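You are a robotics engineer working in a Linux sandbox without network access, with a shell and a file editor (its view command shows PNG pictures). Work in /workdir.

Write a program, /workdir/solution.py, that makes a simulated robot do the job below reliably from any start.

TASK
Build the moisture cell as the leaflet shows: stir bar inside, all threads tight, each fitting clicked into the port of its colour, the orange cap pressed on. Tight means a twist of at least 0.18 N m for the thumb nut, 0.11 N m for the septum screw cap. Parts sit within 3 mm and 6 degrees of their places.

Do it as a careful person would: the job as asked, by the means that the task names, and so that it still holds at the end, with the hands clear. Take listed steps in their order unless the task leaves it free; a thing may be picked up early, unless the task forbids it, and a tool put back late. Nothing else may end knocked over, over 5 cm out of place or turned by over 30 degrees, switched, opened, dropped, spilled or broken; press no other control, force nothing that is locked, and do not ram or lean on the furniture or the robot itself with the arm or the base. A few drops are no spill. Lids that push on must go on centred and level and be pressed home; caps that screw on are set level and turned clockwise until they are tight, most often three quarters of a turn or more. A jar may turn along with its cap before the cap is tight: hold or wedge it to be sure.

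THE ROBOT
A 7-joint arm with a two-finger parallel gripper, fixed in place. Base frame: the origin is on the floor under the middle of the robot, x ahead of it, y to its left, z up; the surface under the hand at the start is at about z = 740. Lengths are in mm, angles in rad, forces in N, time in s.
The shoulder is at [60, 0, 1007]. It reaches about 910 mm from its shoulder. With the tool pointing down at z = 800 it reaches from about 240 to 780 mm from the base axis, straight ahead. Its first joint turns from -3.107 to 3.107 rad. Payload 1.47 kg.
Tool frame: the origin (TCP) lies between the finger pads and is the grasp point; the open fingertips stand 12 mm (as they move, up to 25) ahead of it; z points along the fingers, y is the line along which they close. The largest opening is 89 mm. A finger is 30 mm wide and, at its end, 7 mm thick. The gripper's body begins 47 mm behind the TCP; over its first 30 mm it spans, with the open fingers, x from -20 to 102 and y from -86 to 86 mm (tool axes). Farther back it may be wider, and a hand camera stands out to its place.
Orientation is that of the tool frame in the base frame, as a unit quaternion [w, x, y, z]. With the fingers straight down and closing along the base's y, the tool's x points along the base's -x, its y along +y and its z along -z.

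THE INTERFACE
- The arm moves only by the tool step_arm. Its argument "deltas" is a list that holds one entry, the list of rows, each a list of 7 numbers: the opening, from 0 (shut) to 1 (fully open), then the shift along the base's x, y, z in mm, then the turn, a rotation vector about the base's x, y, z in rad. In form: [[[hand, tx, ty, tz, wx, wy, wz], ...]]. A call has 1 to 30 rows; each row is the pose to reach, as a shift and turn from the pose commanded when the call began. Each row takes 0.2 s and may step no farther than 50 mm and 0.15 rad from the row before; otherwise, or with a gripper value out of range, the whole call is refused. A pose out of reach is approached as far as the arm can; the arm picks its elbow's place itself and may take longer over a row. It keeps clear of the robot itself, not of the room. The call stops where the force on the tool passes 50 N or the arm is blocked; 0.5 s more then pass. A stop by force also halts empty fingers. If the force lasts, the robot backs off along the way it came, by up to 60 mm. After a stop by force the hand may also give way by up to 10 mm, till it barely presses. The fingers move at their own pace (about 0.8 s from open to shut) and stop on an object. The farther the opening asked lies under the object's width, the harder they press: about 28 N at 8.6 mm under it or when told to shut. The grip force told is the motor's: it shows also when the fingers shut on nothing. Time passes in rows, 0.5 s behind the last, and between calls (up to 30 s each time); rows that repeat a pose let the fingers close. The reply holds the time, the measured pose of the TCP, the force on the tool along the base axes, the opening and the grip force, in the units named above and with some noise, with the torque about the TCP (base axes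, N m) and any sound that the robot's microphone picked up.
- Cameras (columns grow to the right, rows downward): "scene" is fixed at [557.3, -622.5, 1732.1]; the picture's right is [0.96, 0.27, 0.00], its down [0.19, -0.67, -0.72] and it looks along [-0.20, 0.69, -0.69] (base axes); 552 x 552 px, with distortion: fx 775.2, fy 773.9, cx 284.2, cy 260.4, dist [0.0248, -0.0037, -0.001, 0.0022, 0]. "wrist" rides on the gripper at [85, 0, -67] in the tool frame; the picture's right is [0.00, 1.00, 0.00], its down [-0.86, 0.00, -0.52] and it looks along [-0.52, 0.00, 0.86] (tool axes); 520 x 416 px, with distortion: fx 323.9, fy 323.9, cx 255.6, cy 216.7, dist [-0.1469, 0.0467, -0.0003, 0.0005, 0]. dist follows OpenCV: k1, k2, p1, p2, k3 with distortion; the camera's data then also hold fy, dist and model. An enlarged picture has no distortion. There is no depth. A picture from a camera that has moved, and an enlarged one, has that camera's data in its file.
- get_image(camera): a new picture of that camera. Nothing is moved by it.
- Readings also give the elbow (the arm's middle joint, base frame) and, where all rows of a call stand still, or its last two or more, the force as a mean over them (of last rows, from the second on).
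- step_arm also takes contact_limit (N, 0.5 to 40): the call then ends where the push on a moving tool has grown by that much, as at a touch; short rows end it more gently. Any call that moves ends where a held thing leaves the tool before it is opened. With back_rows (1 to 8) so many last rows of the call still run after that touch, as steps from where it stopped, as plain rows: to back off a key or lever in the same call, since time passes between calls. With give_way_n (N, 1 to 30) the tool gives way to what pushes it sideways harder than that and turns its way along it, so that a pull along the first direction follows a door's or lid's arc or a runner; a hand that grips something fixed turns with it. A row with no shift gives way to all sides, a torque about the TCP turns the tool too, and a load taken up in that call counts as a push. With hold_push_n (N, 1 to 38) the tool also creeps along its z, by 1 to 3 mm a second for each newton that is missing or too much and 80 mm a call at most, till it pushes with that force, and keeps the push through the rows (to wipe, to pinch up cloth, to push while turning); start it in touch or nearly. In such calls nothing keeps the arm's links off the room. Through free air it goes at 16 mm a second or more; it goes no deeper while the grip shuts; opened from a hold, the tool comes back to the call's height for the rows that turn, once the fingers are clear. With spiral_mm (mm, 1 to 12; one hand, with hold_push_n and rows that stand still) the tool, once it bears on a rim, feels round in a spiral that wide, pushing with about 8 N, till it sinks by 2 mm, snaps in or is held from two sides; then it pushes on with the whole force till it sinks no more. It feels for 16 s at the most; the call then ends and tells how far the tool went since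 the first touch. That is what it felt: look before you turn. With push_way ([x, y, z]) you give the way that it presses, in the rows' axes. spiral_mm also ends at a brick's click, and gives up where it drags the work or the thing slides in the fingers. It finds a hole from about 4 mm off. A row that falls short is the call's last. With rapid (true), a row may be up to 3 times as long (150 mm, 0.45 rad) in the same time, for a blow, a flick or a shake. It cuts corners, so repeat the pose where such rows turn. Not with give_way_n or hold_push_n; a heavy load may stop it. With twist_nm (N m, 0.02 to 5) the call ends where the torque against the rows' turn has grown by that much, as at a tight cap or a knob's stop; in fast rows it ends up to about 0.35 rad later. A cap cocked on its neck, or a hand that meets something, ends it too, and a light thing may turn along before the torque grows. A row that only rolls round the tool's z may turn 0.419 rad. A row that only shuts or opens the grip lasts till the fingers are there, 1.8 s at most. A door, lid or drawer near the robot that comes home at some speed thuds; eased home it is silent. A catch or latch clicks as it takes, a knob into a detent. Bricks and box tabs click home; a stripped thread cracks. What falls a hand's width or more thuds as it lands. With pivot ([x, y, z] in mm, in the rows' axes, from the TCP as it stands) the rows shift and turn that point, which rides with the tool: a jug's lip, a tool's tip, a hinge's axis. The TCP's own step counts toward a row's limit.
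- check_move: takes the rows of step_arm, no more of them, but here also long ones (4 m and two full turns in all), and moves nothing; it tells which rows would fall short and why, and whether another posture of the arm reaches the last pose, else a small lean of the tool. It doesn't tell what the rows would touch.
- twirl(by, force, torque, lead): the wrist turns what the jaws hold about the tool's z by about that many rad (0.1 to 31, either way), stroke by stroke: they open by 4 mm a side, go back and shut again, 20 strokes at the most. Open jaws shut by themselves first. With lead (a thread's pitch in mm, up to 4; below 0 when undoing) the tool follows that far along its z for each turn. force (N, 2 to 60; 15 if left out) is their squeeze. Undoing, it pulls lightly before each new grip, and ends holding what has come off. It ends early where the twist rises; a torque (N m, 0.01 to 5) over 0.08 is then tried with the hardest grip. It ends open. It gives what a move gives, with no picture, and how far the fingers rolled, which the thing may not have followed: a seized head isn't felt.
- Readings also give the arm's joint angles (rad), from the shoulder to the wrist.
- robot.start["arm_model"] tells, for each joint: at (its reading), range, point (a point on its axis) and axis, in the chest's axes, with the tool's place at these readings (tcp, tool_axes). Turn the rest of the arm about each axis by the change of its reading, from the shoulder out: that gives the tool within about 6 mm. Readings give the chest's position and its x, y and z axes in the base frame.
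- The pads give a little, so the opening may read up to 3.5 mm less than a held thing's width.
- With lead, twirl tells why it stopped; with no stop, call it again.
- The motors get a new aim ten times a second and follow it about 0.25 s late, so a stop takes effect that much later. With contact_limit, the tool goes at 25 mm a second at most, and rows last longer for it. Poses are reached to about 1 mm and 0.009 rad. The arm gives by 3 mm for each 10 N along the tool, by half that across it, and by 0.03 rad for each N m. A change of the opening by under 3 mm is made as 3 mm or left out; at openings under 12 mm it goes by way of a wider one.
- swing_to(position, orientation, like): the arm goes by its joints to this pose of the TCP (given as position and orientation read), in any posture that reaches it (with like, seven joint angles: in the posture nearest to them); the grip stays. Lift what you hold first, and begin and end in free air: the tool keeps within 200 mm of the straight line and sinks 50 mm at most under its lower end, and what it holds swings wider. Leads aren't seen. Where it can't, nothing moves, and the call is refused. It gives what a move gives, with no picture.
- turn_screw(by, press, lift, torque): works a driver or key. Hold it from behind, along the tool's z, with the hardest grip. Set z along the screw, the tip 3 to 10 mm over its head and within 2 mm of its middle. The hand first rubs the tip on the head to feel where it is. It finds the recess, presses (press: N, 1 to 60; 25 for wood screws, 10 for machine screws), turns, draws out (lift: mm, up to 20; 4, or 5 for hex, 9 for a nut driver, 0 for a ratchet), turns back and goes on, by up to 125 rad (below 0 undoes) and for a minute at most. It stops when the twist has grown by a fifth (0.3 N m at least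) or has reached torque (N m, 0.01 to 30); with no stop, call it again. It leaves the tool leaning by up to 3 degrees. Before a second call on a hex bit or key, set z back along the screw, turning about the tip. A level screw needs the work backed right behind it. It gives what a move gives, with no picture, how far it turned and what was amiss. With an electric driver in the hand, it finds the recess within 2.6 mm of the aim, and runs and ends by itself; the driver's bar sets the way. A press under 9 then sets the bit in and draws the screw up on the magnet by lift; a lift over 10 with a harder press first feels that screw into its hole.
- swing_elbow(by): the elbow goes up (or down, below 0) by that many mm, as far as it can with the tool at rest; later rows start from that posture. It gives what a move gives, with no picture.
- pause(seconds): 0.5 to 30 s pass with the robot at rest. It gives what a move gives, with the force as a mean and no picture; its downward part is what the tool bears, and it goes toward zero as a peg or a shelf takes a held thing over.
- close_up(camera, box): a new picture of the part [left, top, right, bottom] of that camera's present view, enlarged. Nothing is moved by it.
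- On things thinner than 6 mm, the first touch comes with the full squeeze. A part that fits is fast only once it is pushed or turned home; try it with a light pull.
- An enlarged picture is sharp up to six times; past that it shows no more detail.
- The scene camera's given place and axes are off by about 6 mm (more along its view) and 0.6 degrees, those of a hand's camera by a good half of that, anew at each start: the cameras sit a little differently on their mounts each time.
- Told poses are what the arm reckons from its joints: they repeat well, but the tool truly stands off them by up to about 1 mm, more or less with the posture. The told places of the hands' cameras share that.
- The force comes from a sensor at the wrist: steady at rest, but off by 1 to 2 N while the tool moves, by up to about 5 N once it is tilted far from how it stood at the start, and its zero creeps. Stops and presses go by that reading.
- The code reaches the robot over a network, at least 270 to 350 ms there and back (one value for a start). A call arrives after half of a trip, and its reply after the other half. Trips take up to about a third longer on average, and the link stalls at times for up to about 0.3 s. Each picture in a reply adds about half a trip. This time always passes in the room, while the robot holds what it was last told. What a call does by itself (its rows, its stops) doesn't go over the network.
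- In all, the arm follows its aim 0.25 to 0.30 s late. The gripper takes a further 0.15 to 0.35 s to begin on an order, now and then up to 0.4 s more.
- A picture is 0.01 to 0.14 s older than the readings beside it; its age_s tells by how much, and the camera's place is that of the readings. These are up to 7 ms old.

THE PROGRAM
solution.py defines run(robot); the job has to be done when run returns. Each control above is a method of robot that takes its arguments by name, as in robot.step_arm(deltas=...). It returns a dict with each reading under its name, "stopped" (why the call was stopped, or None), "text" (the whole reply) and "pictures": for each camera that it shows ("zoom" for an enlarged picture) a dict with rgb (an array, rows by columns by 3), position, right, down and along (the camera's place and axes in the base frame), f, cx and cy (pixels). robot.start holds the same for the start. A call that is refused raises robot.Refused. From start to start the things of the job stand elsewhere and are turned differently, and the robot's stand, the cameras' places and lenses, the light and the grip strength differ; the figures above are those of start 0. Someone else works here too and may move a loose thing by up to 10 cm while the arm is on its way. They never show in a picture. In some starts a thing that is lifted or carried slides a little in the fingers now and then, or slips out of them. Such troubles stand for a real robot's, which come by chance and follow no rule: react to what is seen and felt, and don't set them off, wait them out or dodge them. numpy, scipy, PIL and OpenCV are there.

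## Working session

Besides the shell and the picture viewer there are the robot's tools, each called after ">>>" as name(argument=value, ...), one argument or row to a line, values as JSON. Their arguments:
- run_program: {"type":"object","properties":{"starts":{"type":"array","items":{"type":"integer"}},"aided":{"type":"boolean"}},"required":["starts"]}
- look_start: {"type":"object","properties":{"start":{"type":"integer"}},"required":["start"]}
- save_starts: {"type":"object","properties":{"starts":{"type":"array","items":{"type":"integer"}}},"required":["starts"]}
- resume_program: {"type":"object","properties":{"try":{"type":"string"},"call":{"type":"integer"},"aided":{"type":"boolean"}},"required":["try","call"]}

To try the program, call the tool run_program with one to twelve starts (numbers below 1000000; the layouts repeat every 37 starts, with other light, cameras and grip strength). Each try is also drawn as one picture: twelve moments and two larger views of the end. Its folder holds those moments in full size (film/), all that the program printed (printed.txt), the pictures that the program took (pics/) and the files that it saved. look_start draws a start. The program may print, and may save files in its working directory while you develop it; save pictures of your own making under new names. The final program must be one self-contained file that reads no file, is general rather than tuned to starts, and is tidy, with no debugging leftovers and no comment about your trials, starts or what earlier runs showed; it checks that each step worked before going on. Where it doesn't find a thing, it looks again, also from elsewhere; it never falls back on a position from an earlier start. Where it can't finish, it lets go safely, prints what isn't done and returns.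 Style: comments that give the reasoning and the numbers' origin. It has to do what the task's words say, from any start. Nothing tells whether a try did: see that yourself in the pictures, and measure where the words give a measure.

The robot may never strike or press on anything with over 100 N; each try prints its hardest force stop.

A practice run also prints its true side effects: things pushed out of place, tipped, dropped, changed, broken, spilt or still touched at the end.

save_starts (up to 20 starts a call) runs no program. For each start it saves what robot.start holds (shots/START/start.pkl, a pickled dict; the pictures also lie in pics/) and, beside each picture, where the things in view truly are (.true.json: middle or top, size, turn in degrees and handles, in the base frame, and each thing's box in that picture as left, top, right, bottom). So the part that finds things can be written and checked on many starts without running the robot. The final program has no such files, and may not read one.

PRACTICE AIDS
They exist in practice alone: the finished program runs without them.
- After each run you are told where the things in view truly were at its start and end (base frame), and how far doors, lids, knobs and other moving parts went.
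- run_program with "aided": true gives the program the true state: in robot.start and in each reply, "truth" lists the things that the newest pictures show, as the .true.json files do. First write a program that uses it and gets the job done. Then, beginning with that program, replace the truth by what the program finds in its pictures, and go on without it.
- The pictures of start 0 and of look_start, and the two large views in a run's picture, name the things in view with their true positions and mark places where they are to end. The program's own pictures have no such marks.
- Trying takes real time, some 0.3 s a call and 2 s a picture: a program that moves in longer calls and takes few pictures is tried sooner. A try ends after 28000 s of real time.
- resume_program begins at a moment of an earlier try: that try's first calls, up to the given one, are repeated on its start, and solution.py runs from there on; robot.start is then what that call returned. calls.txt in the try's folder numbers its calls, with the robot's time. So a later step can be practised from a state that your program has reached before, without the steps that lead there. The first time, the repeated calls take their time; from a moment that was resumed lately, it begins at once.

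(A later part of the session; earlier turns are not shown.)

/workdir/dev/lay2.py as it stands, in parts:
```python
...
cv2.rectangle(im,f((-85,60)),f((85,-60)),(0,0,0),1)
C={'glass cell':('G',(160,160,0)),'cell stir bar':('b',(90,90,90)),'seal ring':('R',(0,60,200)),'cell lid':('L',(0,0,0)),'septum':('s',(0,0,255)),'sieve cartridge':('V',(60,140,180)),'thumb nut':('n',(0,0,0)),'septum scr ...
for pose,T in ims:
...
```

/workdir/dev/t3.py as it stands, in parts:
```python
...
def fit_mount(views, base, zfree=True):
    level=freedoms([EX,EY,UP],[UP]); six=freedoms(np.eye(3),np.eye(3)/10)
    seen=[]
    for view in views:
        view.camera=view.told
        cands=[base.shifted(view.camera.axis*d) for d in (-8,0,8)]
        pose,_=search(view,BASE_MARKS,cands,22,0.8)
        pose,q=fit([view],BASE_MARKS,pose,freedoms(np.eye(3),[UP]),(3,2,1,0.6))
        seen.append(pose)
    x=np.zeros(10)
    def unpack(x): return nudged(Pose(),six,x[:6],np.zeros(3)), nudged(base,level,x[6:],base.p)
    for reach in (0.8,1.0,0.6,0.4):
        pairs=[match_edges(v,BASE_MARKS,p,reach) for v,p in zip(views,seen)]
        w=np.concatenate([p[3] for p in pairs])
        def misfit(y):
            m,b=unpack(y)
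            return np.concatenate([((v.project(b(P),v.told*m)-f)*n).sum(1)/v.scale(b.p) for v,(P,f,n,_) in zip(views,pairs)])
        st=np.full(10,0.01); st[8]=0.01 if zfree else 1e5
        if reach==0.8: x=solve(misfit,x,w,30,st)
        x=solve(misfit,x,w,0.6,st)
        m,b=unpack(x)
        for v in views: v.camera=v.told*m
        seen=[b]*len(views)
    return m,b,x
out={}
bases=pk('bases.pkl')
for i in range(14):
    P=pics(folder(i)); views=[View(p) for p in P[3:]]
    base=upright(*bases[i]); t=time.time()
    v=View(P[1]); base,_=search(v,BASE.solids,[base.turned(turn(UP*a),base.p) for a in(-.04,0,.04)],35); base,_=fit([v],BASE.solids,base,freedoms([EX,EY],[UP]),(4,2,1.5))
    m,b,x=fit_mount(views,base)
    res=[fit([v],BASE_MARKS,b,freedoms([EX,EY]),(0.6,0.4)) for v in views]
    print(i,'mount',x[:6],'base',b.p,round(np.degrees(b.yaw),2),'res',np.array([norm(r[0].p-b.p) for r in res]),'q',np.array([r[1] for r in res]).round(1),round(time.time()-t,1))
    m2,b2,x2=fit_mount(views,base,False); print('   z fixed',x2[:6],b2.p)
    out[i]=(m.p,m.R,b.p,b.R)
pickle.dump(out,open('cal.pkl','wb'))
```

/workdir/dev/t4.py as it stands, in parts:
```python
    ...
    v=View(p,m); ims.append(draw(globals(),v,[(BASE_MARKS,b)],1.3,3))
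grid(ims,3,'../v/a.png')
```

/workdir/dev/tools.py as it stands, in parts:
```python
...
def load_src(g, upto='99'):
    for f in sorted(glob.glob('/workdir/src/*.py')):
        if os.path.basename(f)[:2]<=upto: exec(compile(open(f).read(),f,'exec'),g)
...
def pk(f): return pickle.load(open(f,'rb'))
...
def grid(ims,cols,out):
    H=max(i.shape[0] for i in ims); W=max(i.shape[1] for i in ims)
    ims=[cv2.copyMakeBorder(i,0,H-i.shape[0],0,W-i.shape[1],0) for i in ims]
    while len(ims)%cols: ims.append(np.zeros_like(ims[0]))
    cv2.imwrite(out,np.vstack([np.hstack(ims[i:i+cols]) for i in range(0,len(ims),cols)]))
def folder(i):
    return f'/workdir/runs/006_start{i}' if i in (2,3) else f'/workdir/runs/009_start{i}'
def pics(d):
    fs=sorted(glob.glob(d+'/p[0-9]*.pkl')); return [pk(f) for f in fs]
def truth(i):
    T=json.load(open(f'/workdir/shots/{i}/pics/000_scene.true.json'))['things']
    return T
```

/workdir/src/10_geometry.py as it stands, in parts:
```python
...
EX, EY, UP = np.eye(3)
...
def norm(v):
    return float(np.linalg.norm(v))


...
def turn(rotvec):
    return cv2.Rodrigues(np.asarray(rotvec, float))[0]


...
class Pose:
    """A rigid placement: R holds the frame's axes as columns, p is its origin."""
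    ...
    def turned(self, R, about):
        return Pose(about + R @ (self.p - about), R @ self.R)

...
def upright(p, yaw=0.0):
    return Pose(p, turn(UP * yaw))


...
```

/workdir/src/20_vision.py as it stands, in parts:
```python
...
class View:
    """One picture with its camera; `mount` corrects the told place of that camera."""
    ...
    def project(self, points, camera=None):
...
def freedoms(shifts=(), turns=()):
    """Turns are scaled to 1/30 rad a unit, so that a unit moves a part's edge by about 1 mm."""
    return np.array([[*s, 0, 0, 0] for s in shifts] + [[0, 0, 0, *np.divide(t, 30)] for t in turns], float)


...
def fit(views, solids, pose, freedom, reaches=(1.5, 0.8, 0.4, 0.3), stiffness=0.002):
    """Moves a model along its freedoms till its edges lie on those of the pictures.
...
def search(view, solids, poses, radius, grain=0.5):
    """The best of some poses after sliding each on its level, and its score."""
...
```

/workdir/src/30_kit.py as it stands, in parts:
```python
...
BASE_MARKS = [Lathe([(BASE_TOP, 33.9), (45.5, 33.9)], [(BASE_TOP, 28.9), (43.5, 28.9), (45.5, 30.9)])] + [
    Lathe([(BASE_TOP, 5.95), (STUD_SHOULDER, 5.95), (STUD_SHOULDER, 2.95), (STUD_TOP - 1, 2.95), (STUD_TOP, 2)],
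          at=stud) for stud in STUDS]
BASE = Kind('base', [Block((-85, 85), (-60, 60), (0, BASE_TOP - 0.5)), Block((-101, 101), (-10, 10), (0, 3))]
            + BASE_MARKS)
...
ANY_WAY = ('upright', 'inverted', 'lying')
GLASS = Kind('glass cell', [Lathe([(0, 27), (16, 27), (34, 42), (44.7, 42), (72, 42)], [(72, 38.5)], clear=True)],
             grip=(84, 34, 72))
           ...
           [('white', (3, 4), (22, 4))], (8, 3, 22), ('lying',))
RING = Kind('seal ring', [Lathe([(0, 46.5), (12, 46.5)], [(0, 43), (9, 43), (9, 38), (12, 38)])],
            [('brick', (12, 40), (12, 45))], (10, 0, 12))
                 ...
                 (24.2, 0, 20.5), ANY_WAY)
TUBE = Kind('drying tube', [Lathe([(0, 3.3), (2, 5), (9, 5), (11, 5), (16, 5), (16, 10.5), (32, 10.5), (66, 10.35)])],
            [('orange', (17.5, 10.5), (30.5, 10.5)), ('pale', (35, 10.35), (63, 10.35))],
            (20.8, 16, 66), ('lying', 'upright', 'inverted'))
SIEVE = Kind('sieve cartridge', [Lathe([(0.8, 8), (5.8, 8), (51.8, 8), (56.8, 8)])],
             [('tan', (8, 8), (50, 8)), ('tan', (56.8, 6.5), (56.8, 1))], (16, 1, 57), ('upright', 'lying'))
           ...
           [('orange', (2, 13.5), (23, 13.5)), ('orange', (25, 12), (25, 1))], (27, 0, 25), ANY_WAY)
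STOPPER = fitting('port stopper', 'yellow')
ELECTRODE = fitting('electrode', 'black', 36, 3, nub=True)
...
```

View /workdir/v/a.png

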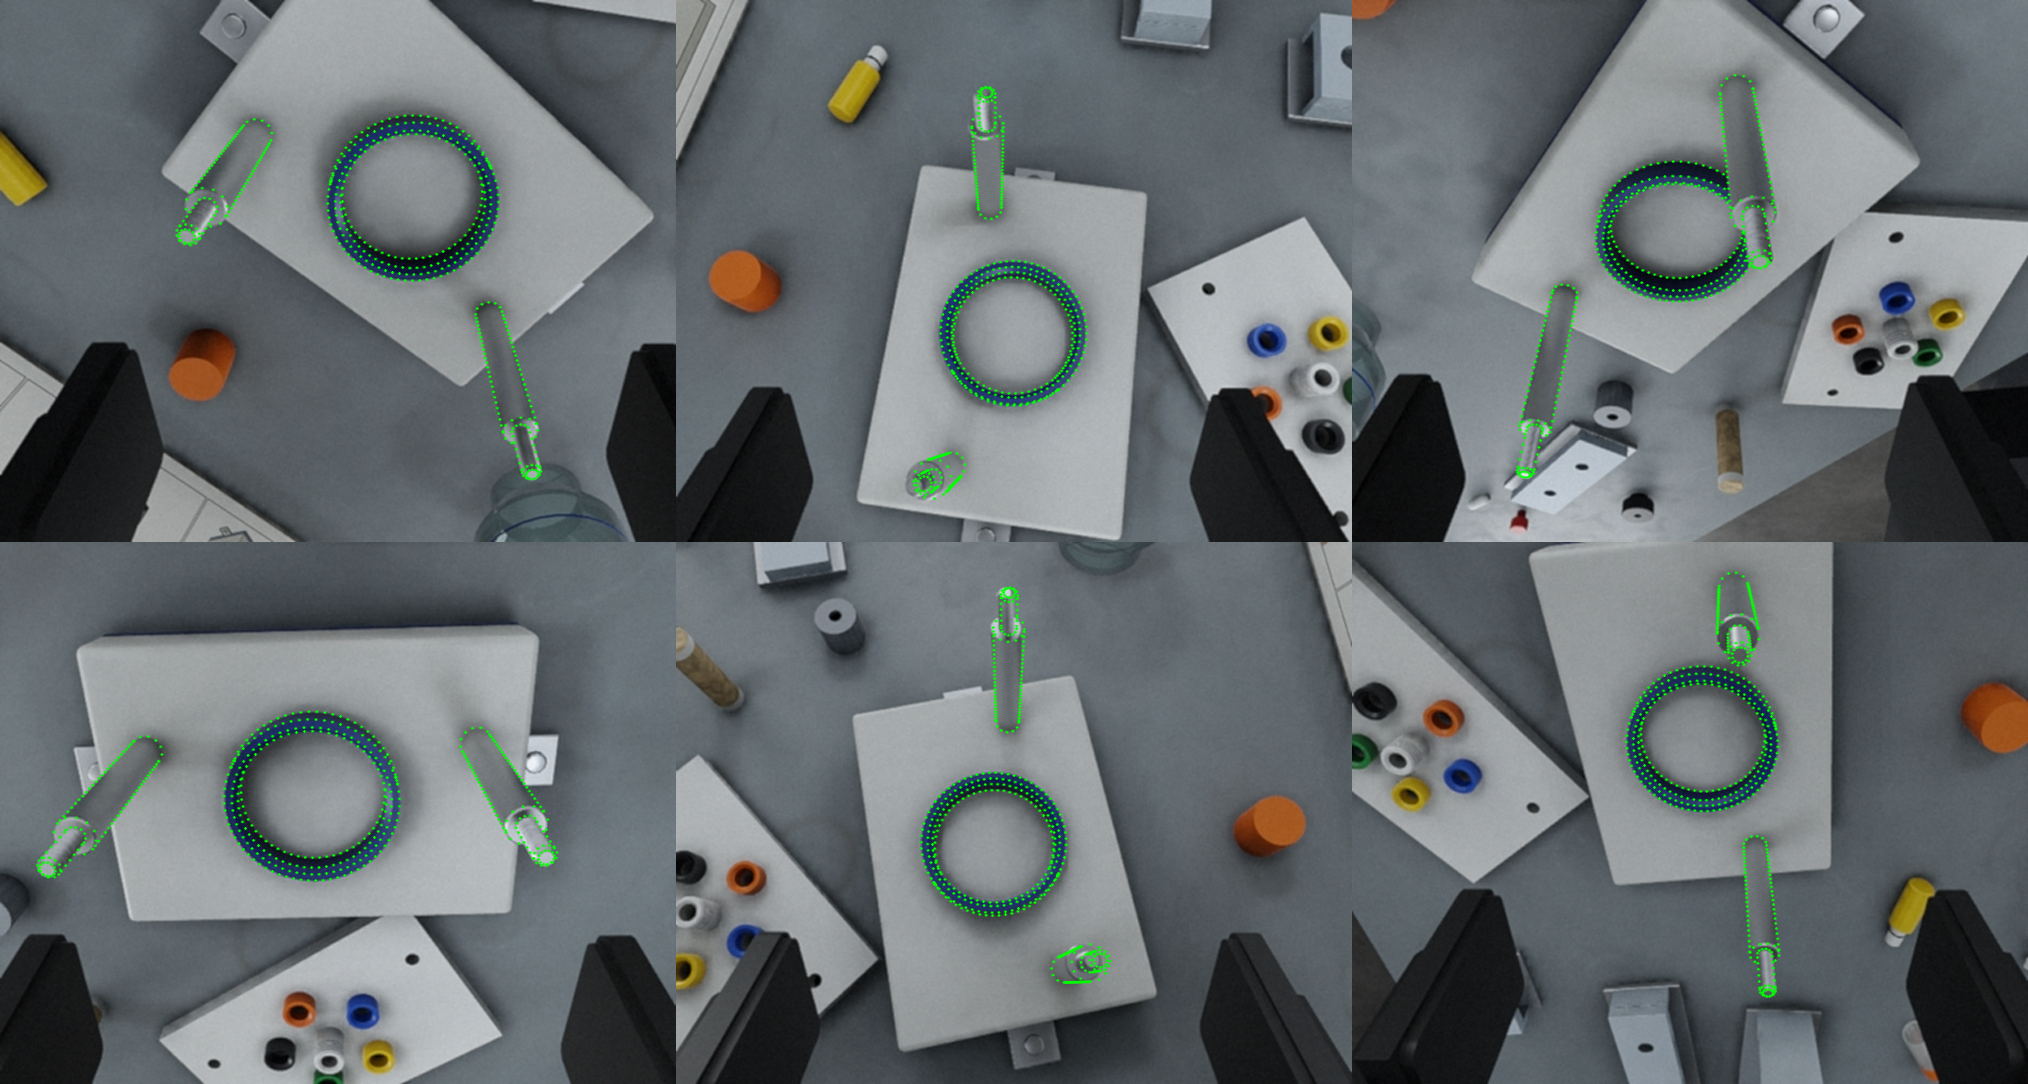

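```bash
cd /workdir/dev && python - <<'EOF'
s=open('t3.py').read()
i=s.index('out={}')
s=s[:i]+'''out={}
bases=pk('bases.pkl')
for i in range(14):
    P=pics(folder(i))
    base=upright(*bases[i]); t=time.time()
    v=View(P[1]); base,_=search(v,BASE.solids,[base.turned(turn(UP*a),base.p) for a in(-.04,0,.04)],35); base,_=fit([v],BASE.solids,base,freedoms([EX,EY],[UP]),(4,2,1.5))
    for sub in (range(len(P)),[0,1,2,3,4,6,7,9]):
        views=[View(P[k]) for k in sub]
        m,b,x=fit_mount(views,base)
        res=[fit([v],BASE_MARKS,b,freedoms([EX,EY]),(0.6,0.4)) for v in views]
        print(i,'mount',x[:6],'base',b.p,round(np.degrees(b.yaw),2),'res',np.array([norm(r[0].p-b.p) for r in res]),'q',np.array([r[1] for r in res]).round(1).min())
    out[i]=(m.p,m.R,b.p,b.R)
pickle.dump(out,open('cal.pkl','wb'))
'''
s=s.replace("(0.8,1.0,0.6,0.4)","(0.8,1.5,1.0,0.6,0.4)")
open('t3.py','w').write(s)
EOF
python t3.py
```

```text
0 mount [ -2.75  -1.66 -11.84   0.92   1.89  -1.56] base [372.3  373.33 740.71] -44.96 res [0.47 0.28 0.5  0.14 0.13 0.08 0.09 0.29 0.32 0.2 ] q 0.7
0 mount [ -2.9   -1.67 -11.75   0.93   1.99  -1.56] base [372.35 373.34 740.65] -44.97 res [0.49 0.34 0.46 0.13 0.12 0.17 0.16 0.13] q 0.7
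1 mount [ 2.34 -1.37 -5.27  1.6  -0.28  1.09] base [428.72 200.46 740.78] -90.02 res [0.11 0.09 0.11 0.11 0.09 0.03 0.05 0.03 0.28 0.03] q 0.7
1 mount [ 2.3  -1.38 -5.35  1.59 -0.26  1.08] base [428.73 200.44 740.84] -90.0 res [0.13 0.09 0.1  0.1  0.07 0.01 0.02 0.03] q 0.7
2 mount [ 3.56  0.05 -0.52  1.29  0.03 -2.57] base [373.37 372.05 740.24] -45.01 res [0.59 0.08 0.37 0.17 0.18 0.09 0.2  0.17 0.03 0.23 0.19] q 0.7
2 mount [ 3.54 -0.15 -0.33  1.1   0.   -2.63] base [373.33 372.07 740.08] -44.98 res [0.53 0.07 0.39 0.1  0.15 0.26 0.23 0.14] q 0.7
3 mount [ 0.81  1.31  2.23 -0.02  2.09  0.04] base [478.72 408.45 739.47] -45.21 res [0.63 0.16 0.41 0.87 0.25 0.42 0.18 0.33 0.49 0.22 0.37] q 0.6
3 mount [ 0.41  1.26  2.46 -0.04  2.4  -0.06] base [478.78 408.37 739.41] -45.23 res [0.4  0.25 0.36 0.6  0.48 0.09 0.25 0.17] q 0.6
4 mount [ 1.07 -0.1  -1.39  0.39  1.5   2.24] base [480.12 338.74 740.54] -45.06 res [0.35 0.51 0.86 0.04 0.38 0.39 0.21 0.81 0.13 0.25] q 0.7
4 mount [ 1.66 -0.   -1.73  0.44  0.99  2.24] base [480.04 338.78 740.79] -44.98 res [0.68 0.49 0.57 0.18 0.21 0.1  0.54 0.32] q 0.7
5 mount [-2.1  -2.87  5.97 -0.72  1.34  1.76] base [480.08 338.65 740.45] -44.93 res [0.   0.22 0.42 0.24 0.28 0.27 0.17 0.24 0.22 0.16] q 0.6
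5 mount [-2.03 -2.92  6.   -0.76  1.32  1.81] base [480.11 338.65 740.39] -44.92 res [0.02 0.2  0.38 0.3  0.21 0.18 0.22 0.13] q 0.6
6 mount [-2.58 -3.57 -1.63 -1.46 -0.32  0.65] base [445.11 444.18 740.56] -44.93 res [0.22 0.27 0.62 0.2  0.13 0.05 0.13 0.2  0.16 0.11] q 0.6
6 mount [-2.57 -3.55 -1.65 -1.42 -0.31  0.76] base [445.11 444.18 740.65] -44.94 res [0.24 0.27 0.49 0.2  0.11 0.18 0.18 0.09] q 0.6
7 mount [ 1.72  2.03  0.48  0.44 -0.89  1.09] base [513.91 302.65 740.34] -44.99 res [0.27 0.3  0.35 0.12 0.15 0.13 0.17 0.28 0.2  0.16] q 0.7
7 mount [ 1.61  1.97  0.38  0.38 -0.8   1.08] base [513.91 302.61 740.46] -45.01 res [0.23 0.34 0.36 0.09 0.17 0.07 0.24 0.2 ] q 0.7
8 mount [ 1.25  1.5  -5.09 -0.76 -0.07  0.19] base [443.99 371.75 740.89] -44.91 res [0.81 0.09 1.21 0.06 1.16 0.09 0.1  0.75 0.27 0.14] q 0.6
8 mount [ 1.61  1.35 -5.01 -0.93 -0.34  0.29] base [443.95 371.78 740.91] -44.75 res [0.56 0.04 1.27 0.03 1.   0.23 0.54 0.22] q 0.6
9 mount [ 2.03  1.14  2.28 -2.9   0.62  1.23] base [479.93 408.56 740.49] -44.93 res [0.19 0.25 0.5  0.12 0.17 0.11 0.24 0.06 0.19 0.02] q 0.7
9 mount [ 1.99  1.14  2.33 -2.88  0.66  1.26] base [479.97 408.59 740.48] -44.93 res [0.19 0.24 0.46 0.09 0.13 0.21 0.11 0.09] q 0.6
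10 mount [-1.22 -1.18 -0.05 -2.04  0.93  0.07] base [478.28 267.45 740.79] -44.96 res [0.18 0.4  0.59 0.11 0.2  0.1  0.14 0.12 0.16 0.1 ] q 0.7
10 mount [-1.17 -1.21 -0.04 -2.07  0.91  0.12] base [478.27 267.43 740.8 ] -44.97 res [0.17 0.37 0.54 0.1  0.18 0.14 0.06 0.16] q 0.7
11 mount [-1.52 -2.04 -0.6  -0.55  0.41 -0.97] base [444.09 372.74 740.8 ] -44.97 res [0.5  0.52 0.76 0.1  0.11 0.19 0.04 0.2  0.09 0.07] q 0.6
11 mount [-1.59 -2.13 -0.49 -0.64  0.5  -0.94] base [444.12 372.75 740.72] -45.0 res [0.57 0.48 0.67 0.09 0.13 0.02 0.14 0.07] q 0.6
12 mount [-2.44  0.58 -2.74  0.6   0.26  0.81] base [515.11 373.22 740.47] -45.0 res [0.33 0.29 0.12 0.02 0.25 0.08 0.06 0.27 0.44 0.15] q 0.6
12 mount [-2.58  0.54 -2.73  0.57  0.36  0.76] base [515.16 373.21 740.46] -44.99 res [0.33 0.31 0.1  0.02 0.22 0.13 0.14 0.09] q 0.6
13 mount [ 0.18  1.44 -6.55  0.53  0.59 -1.33] base [373.42 372.72 740.61] -45.01 res [0.06 0.31 0.38 0.13 0.1  0.19 0.28 0.06 0.02 0.2 ] q 0.6
13 mount [ 0.03  1.39 -6.39  0.48  0.72 -1.37] base [373.45 372.68 740.5 ] -45.03 res [0.07 0.35 0.31 0.21 0.05 0.2  0.11 0.16] q 0.6
```

```bash
cd /workdir/dev && cat >> tools.py <<'EOF'
NAMES={'glass cell':'GLASS','cell stir bar':'BAR','seal ring':'RING','cell lid':'LID','septum':'SEPTUM','sieve cartridge':'SIEVE','thumb nut':'NUT','septum screw cap':'SCREW_CAP','platinum electrode':'ELECTRODE','dosing tip':'DOSER','drain tube':'DRAIN','port stopper':'STOPPER','drying tube':'TUBE','drying tube cap':'CAP'}
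EOF
cat > t5.py <<'EOF'
from tools import *
load_src(globals())
cal=pk('cal.pkl'); ims=[]
for i in (0,1,2,3,6,8,11,12):
    m=Pose(*cal[i][:2]); views=[View(p,m) for p in pics(folder(i))[:3]]
    row=[]
    for t in truth(i):
        if t['name'] not in NAMES or t['name'] in('cell lid','seal ring'): continue
        c=np.array(t['centre']); v=min(views,key=lambda v:norm(v.project(c)-v.centre+[0,30]))
        u=v.project(c); h=20 if t['name']!='glass cell' else 45
        if t['name'] in('drying tube','port stopper','sieve cartridge'): h=30
        im=cv2.getRectSubPix(v.rgb[...,::-1].astype(np.uint8),(2*h,2*h),tuple(map(float,u))); im=cv2.resize(im,(140,140),interpolation=cv2.INTER_CUBIC)
        if t['tilt']: cv2.putText(im,'%d'%(t['yaw']-np.degrees(Pose(*cal[i][2:]).yaw)),(2,14),0,0.5,(0,255,255),1)
        ims.append(im)
grid(ims,13,'../v/a.png')
EOF
python t5.py
```

```text
(no output)
```

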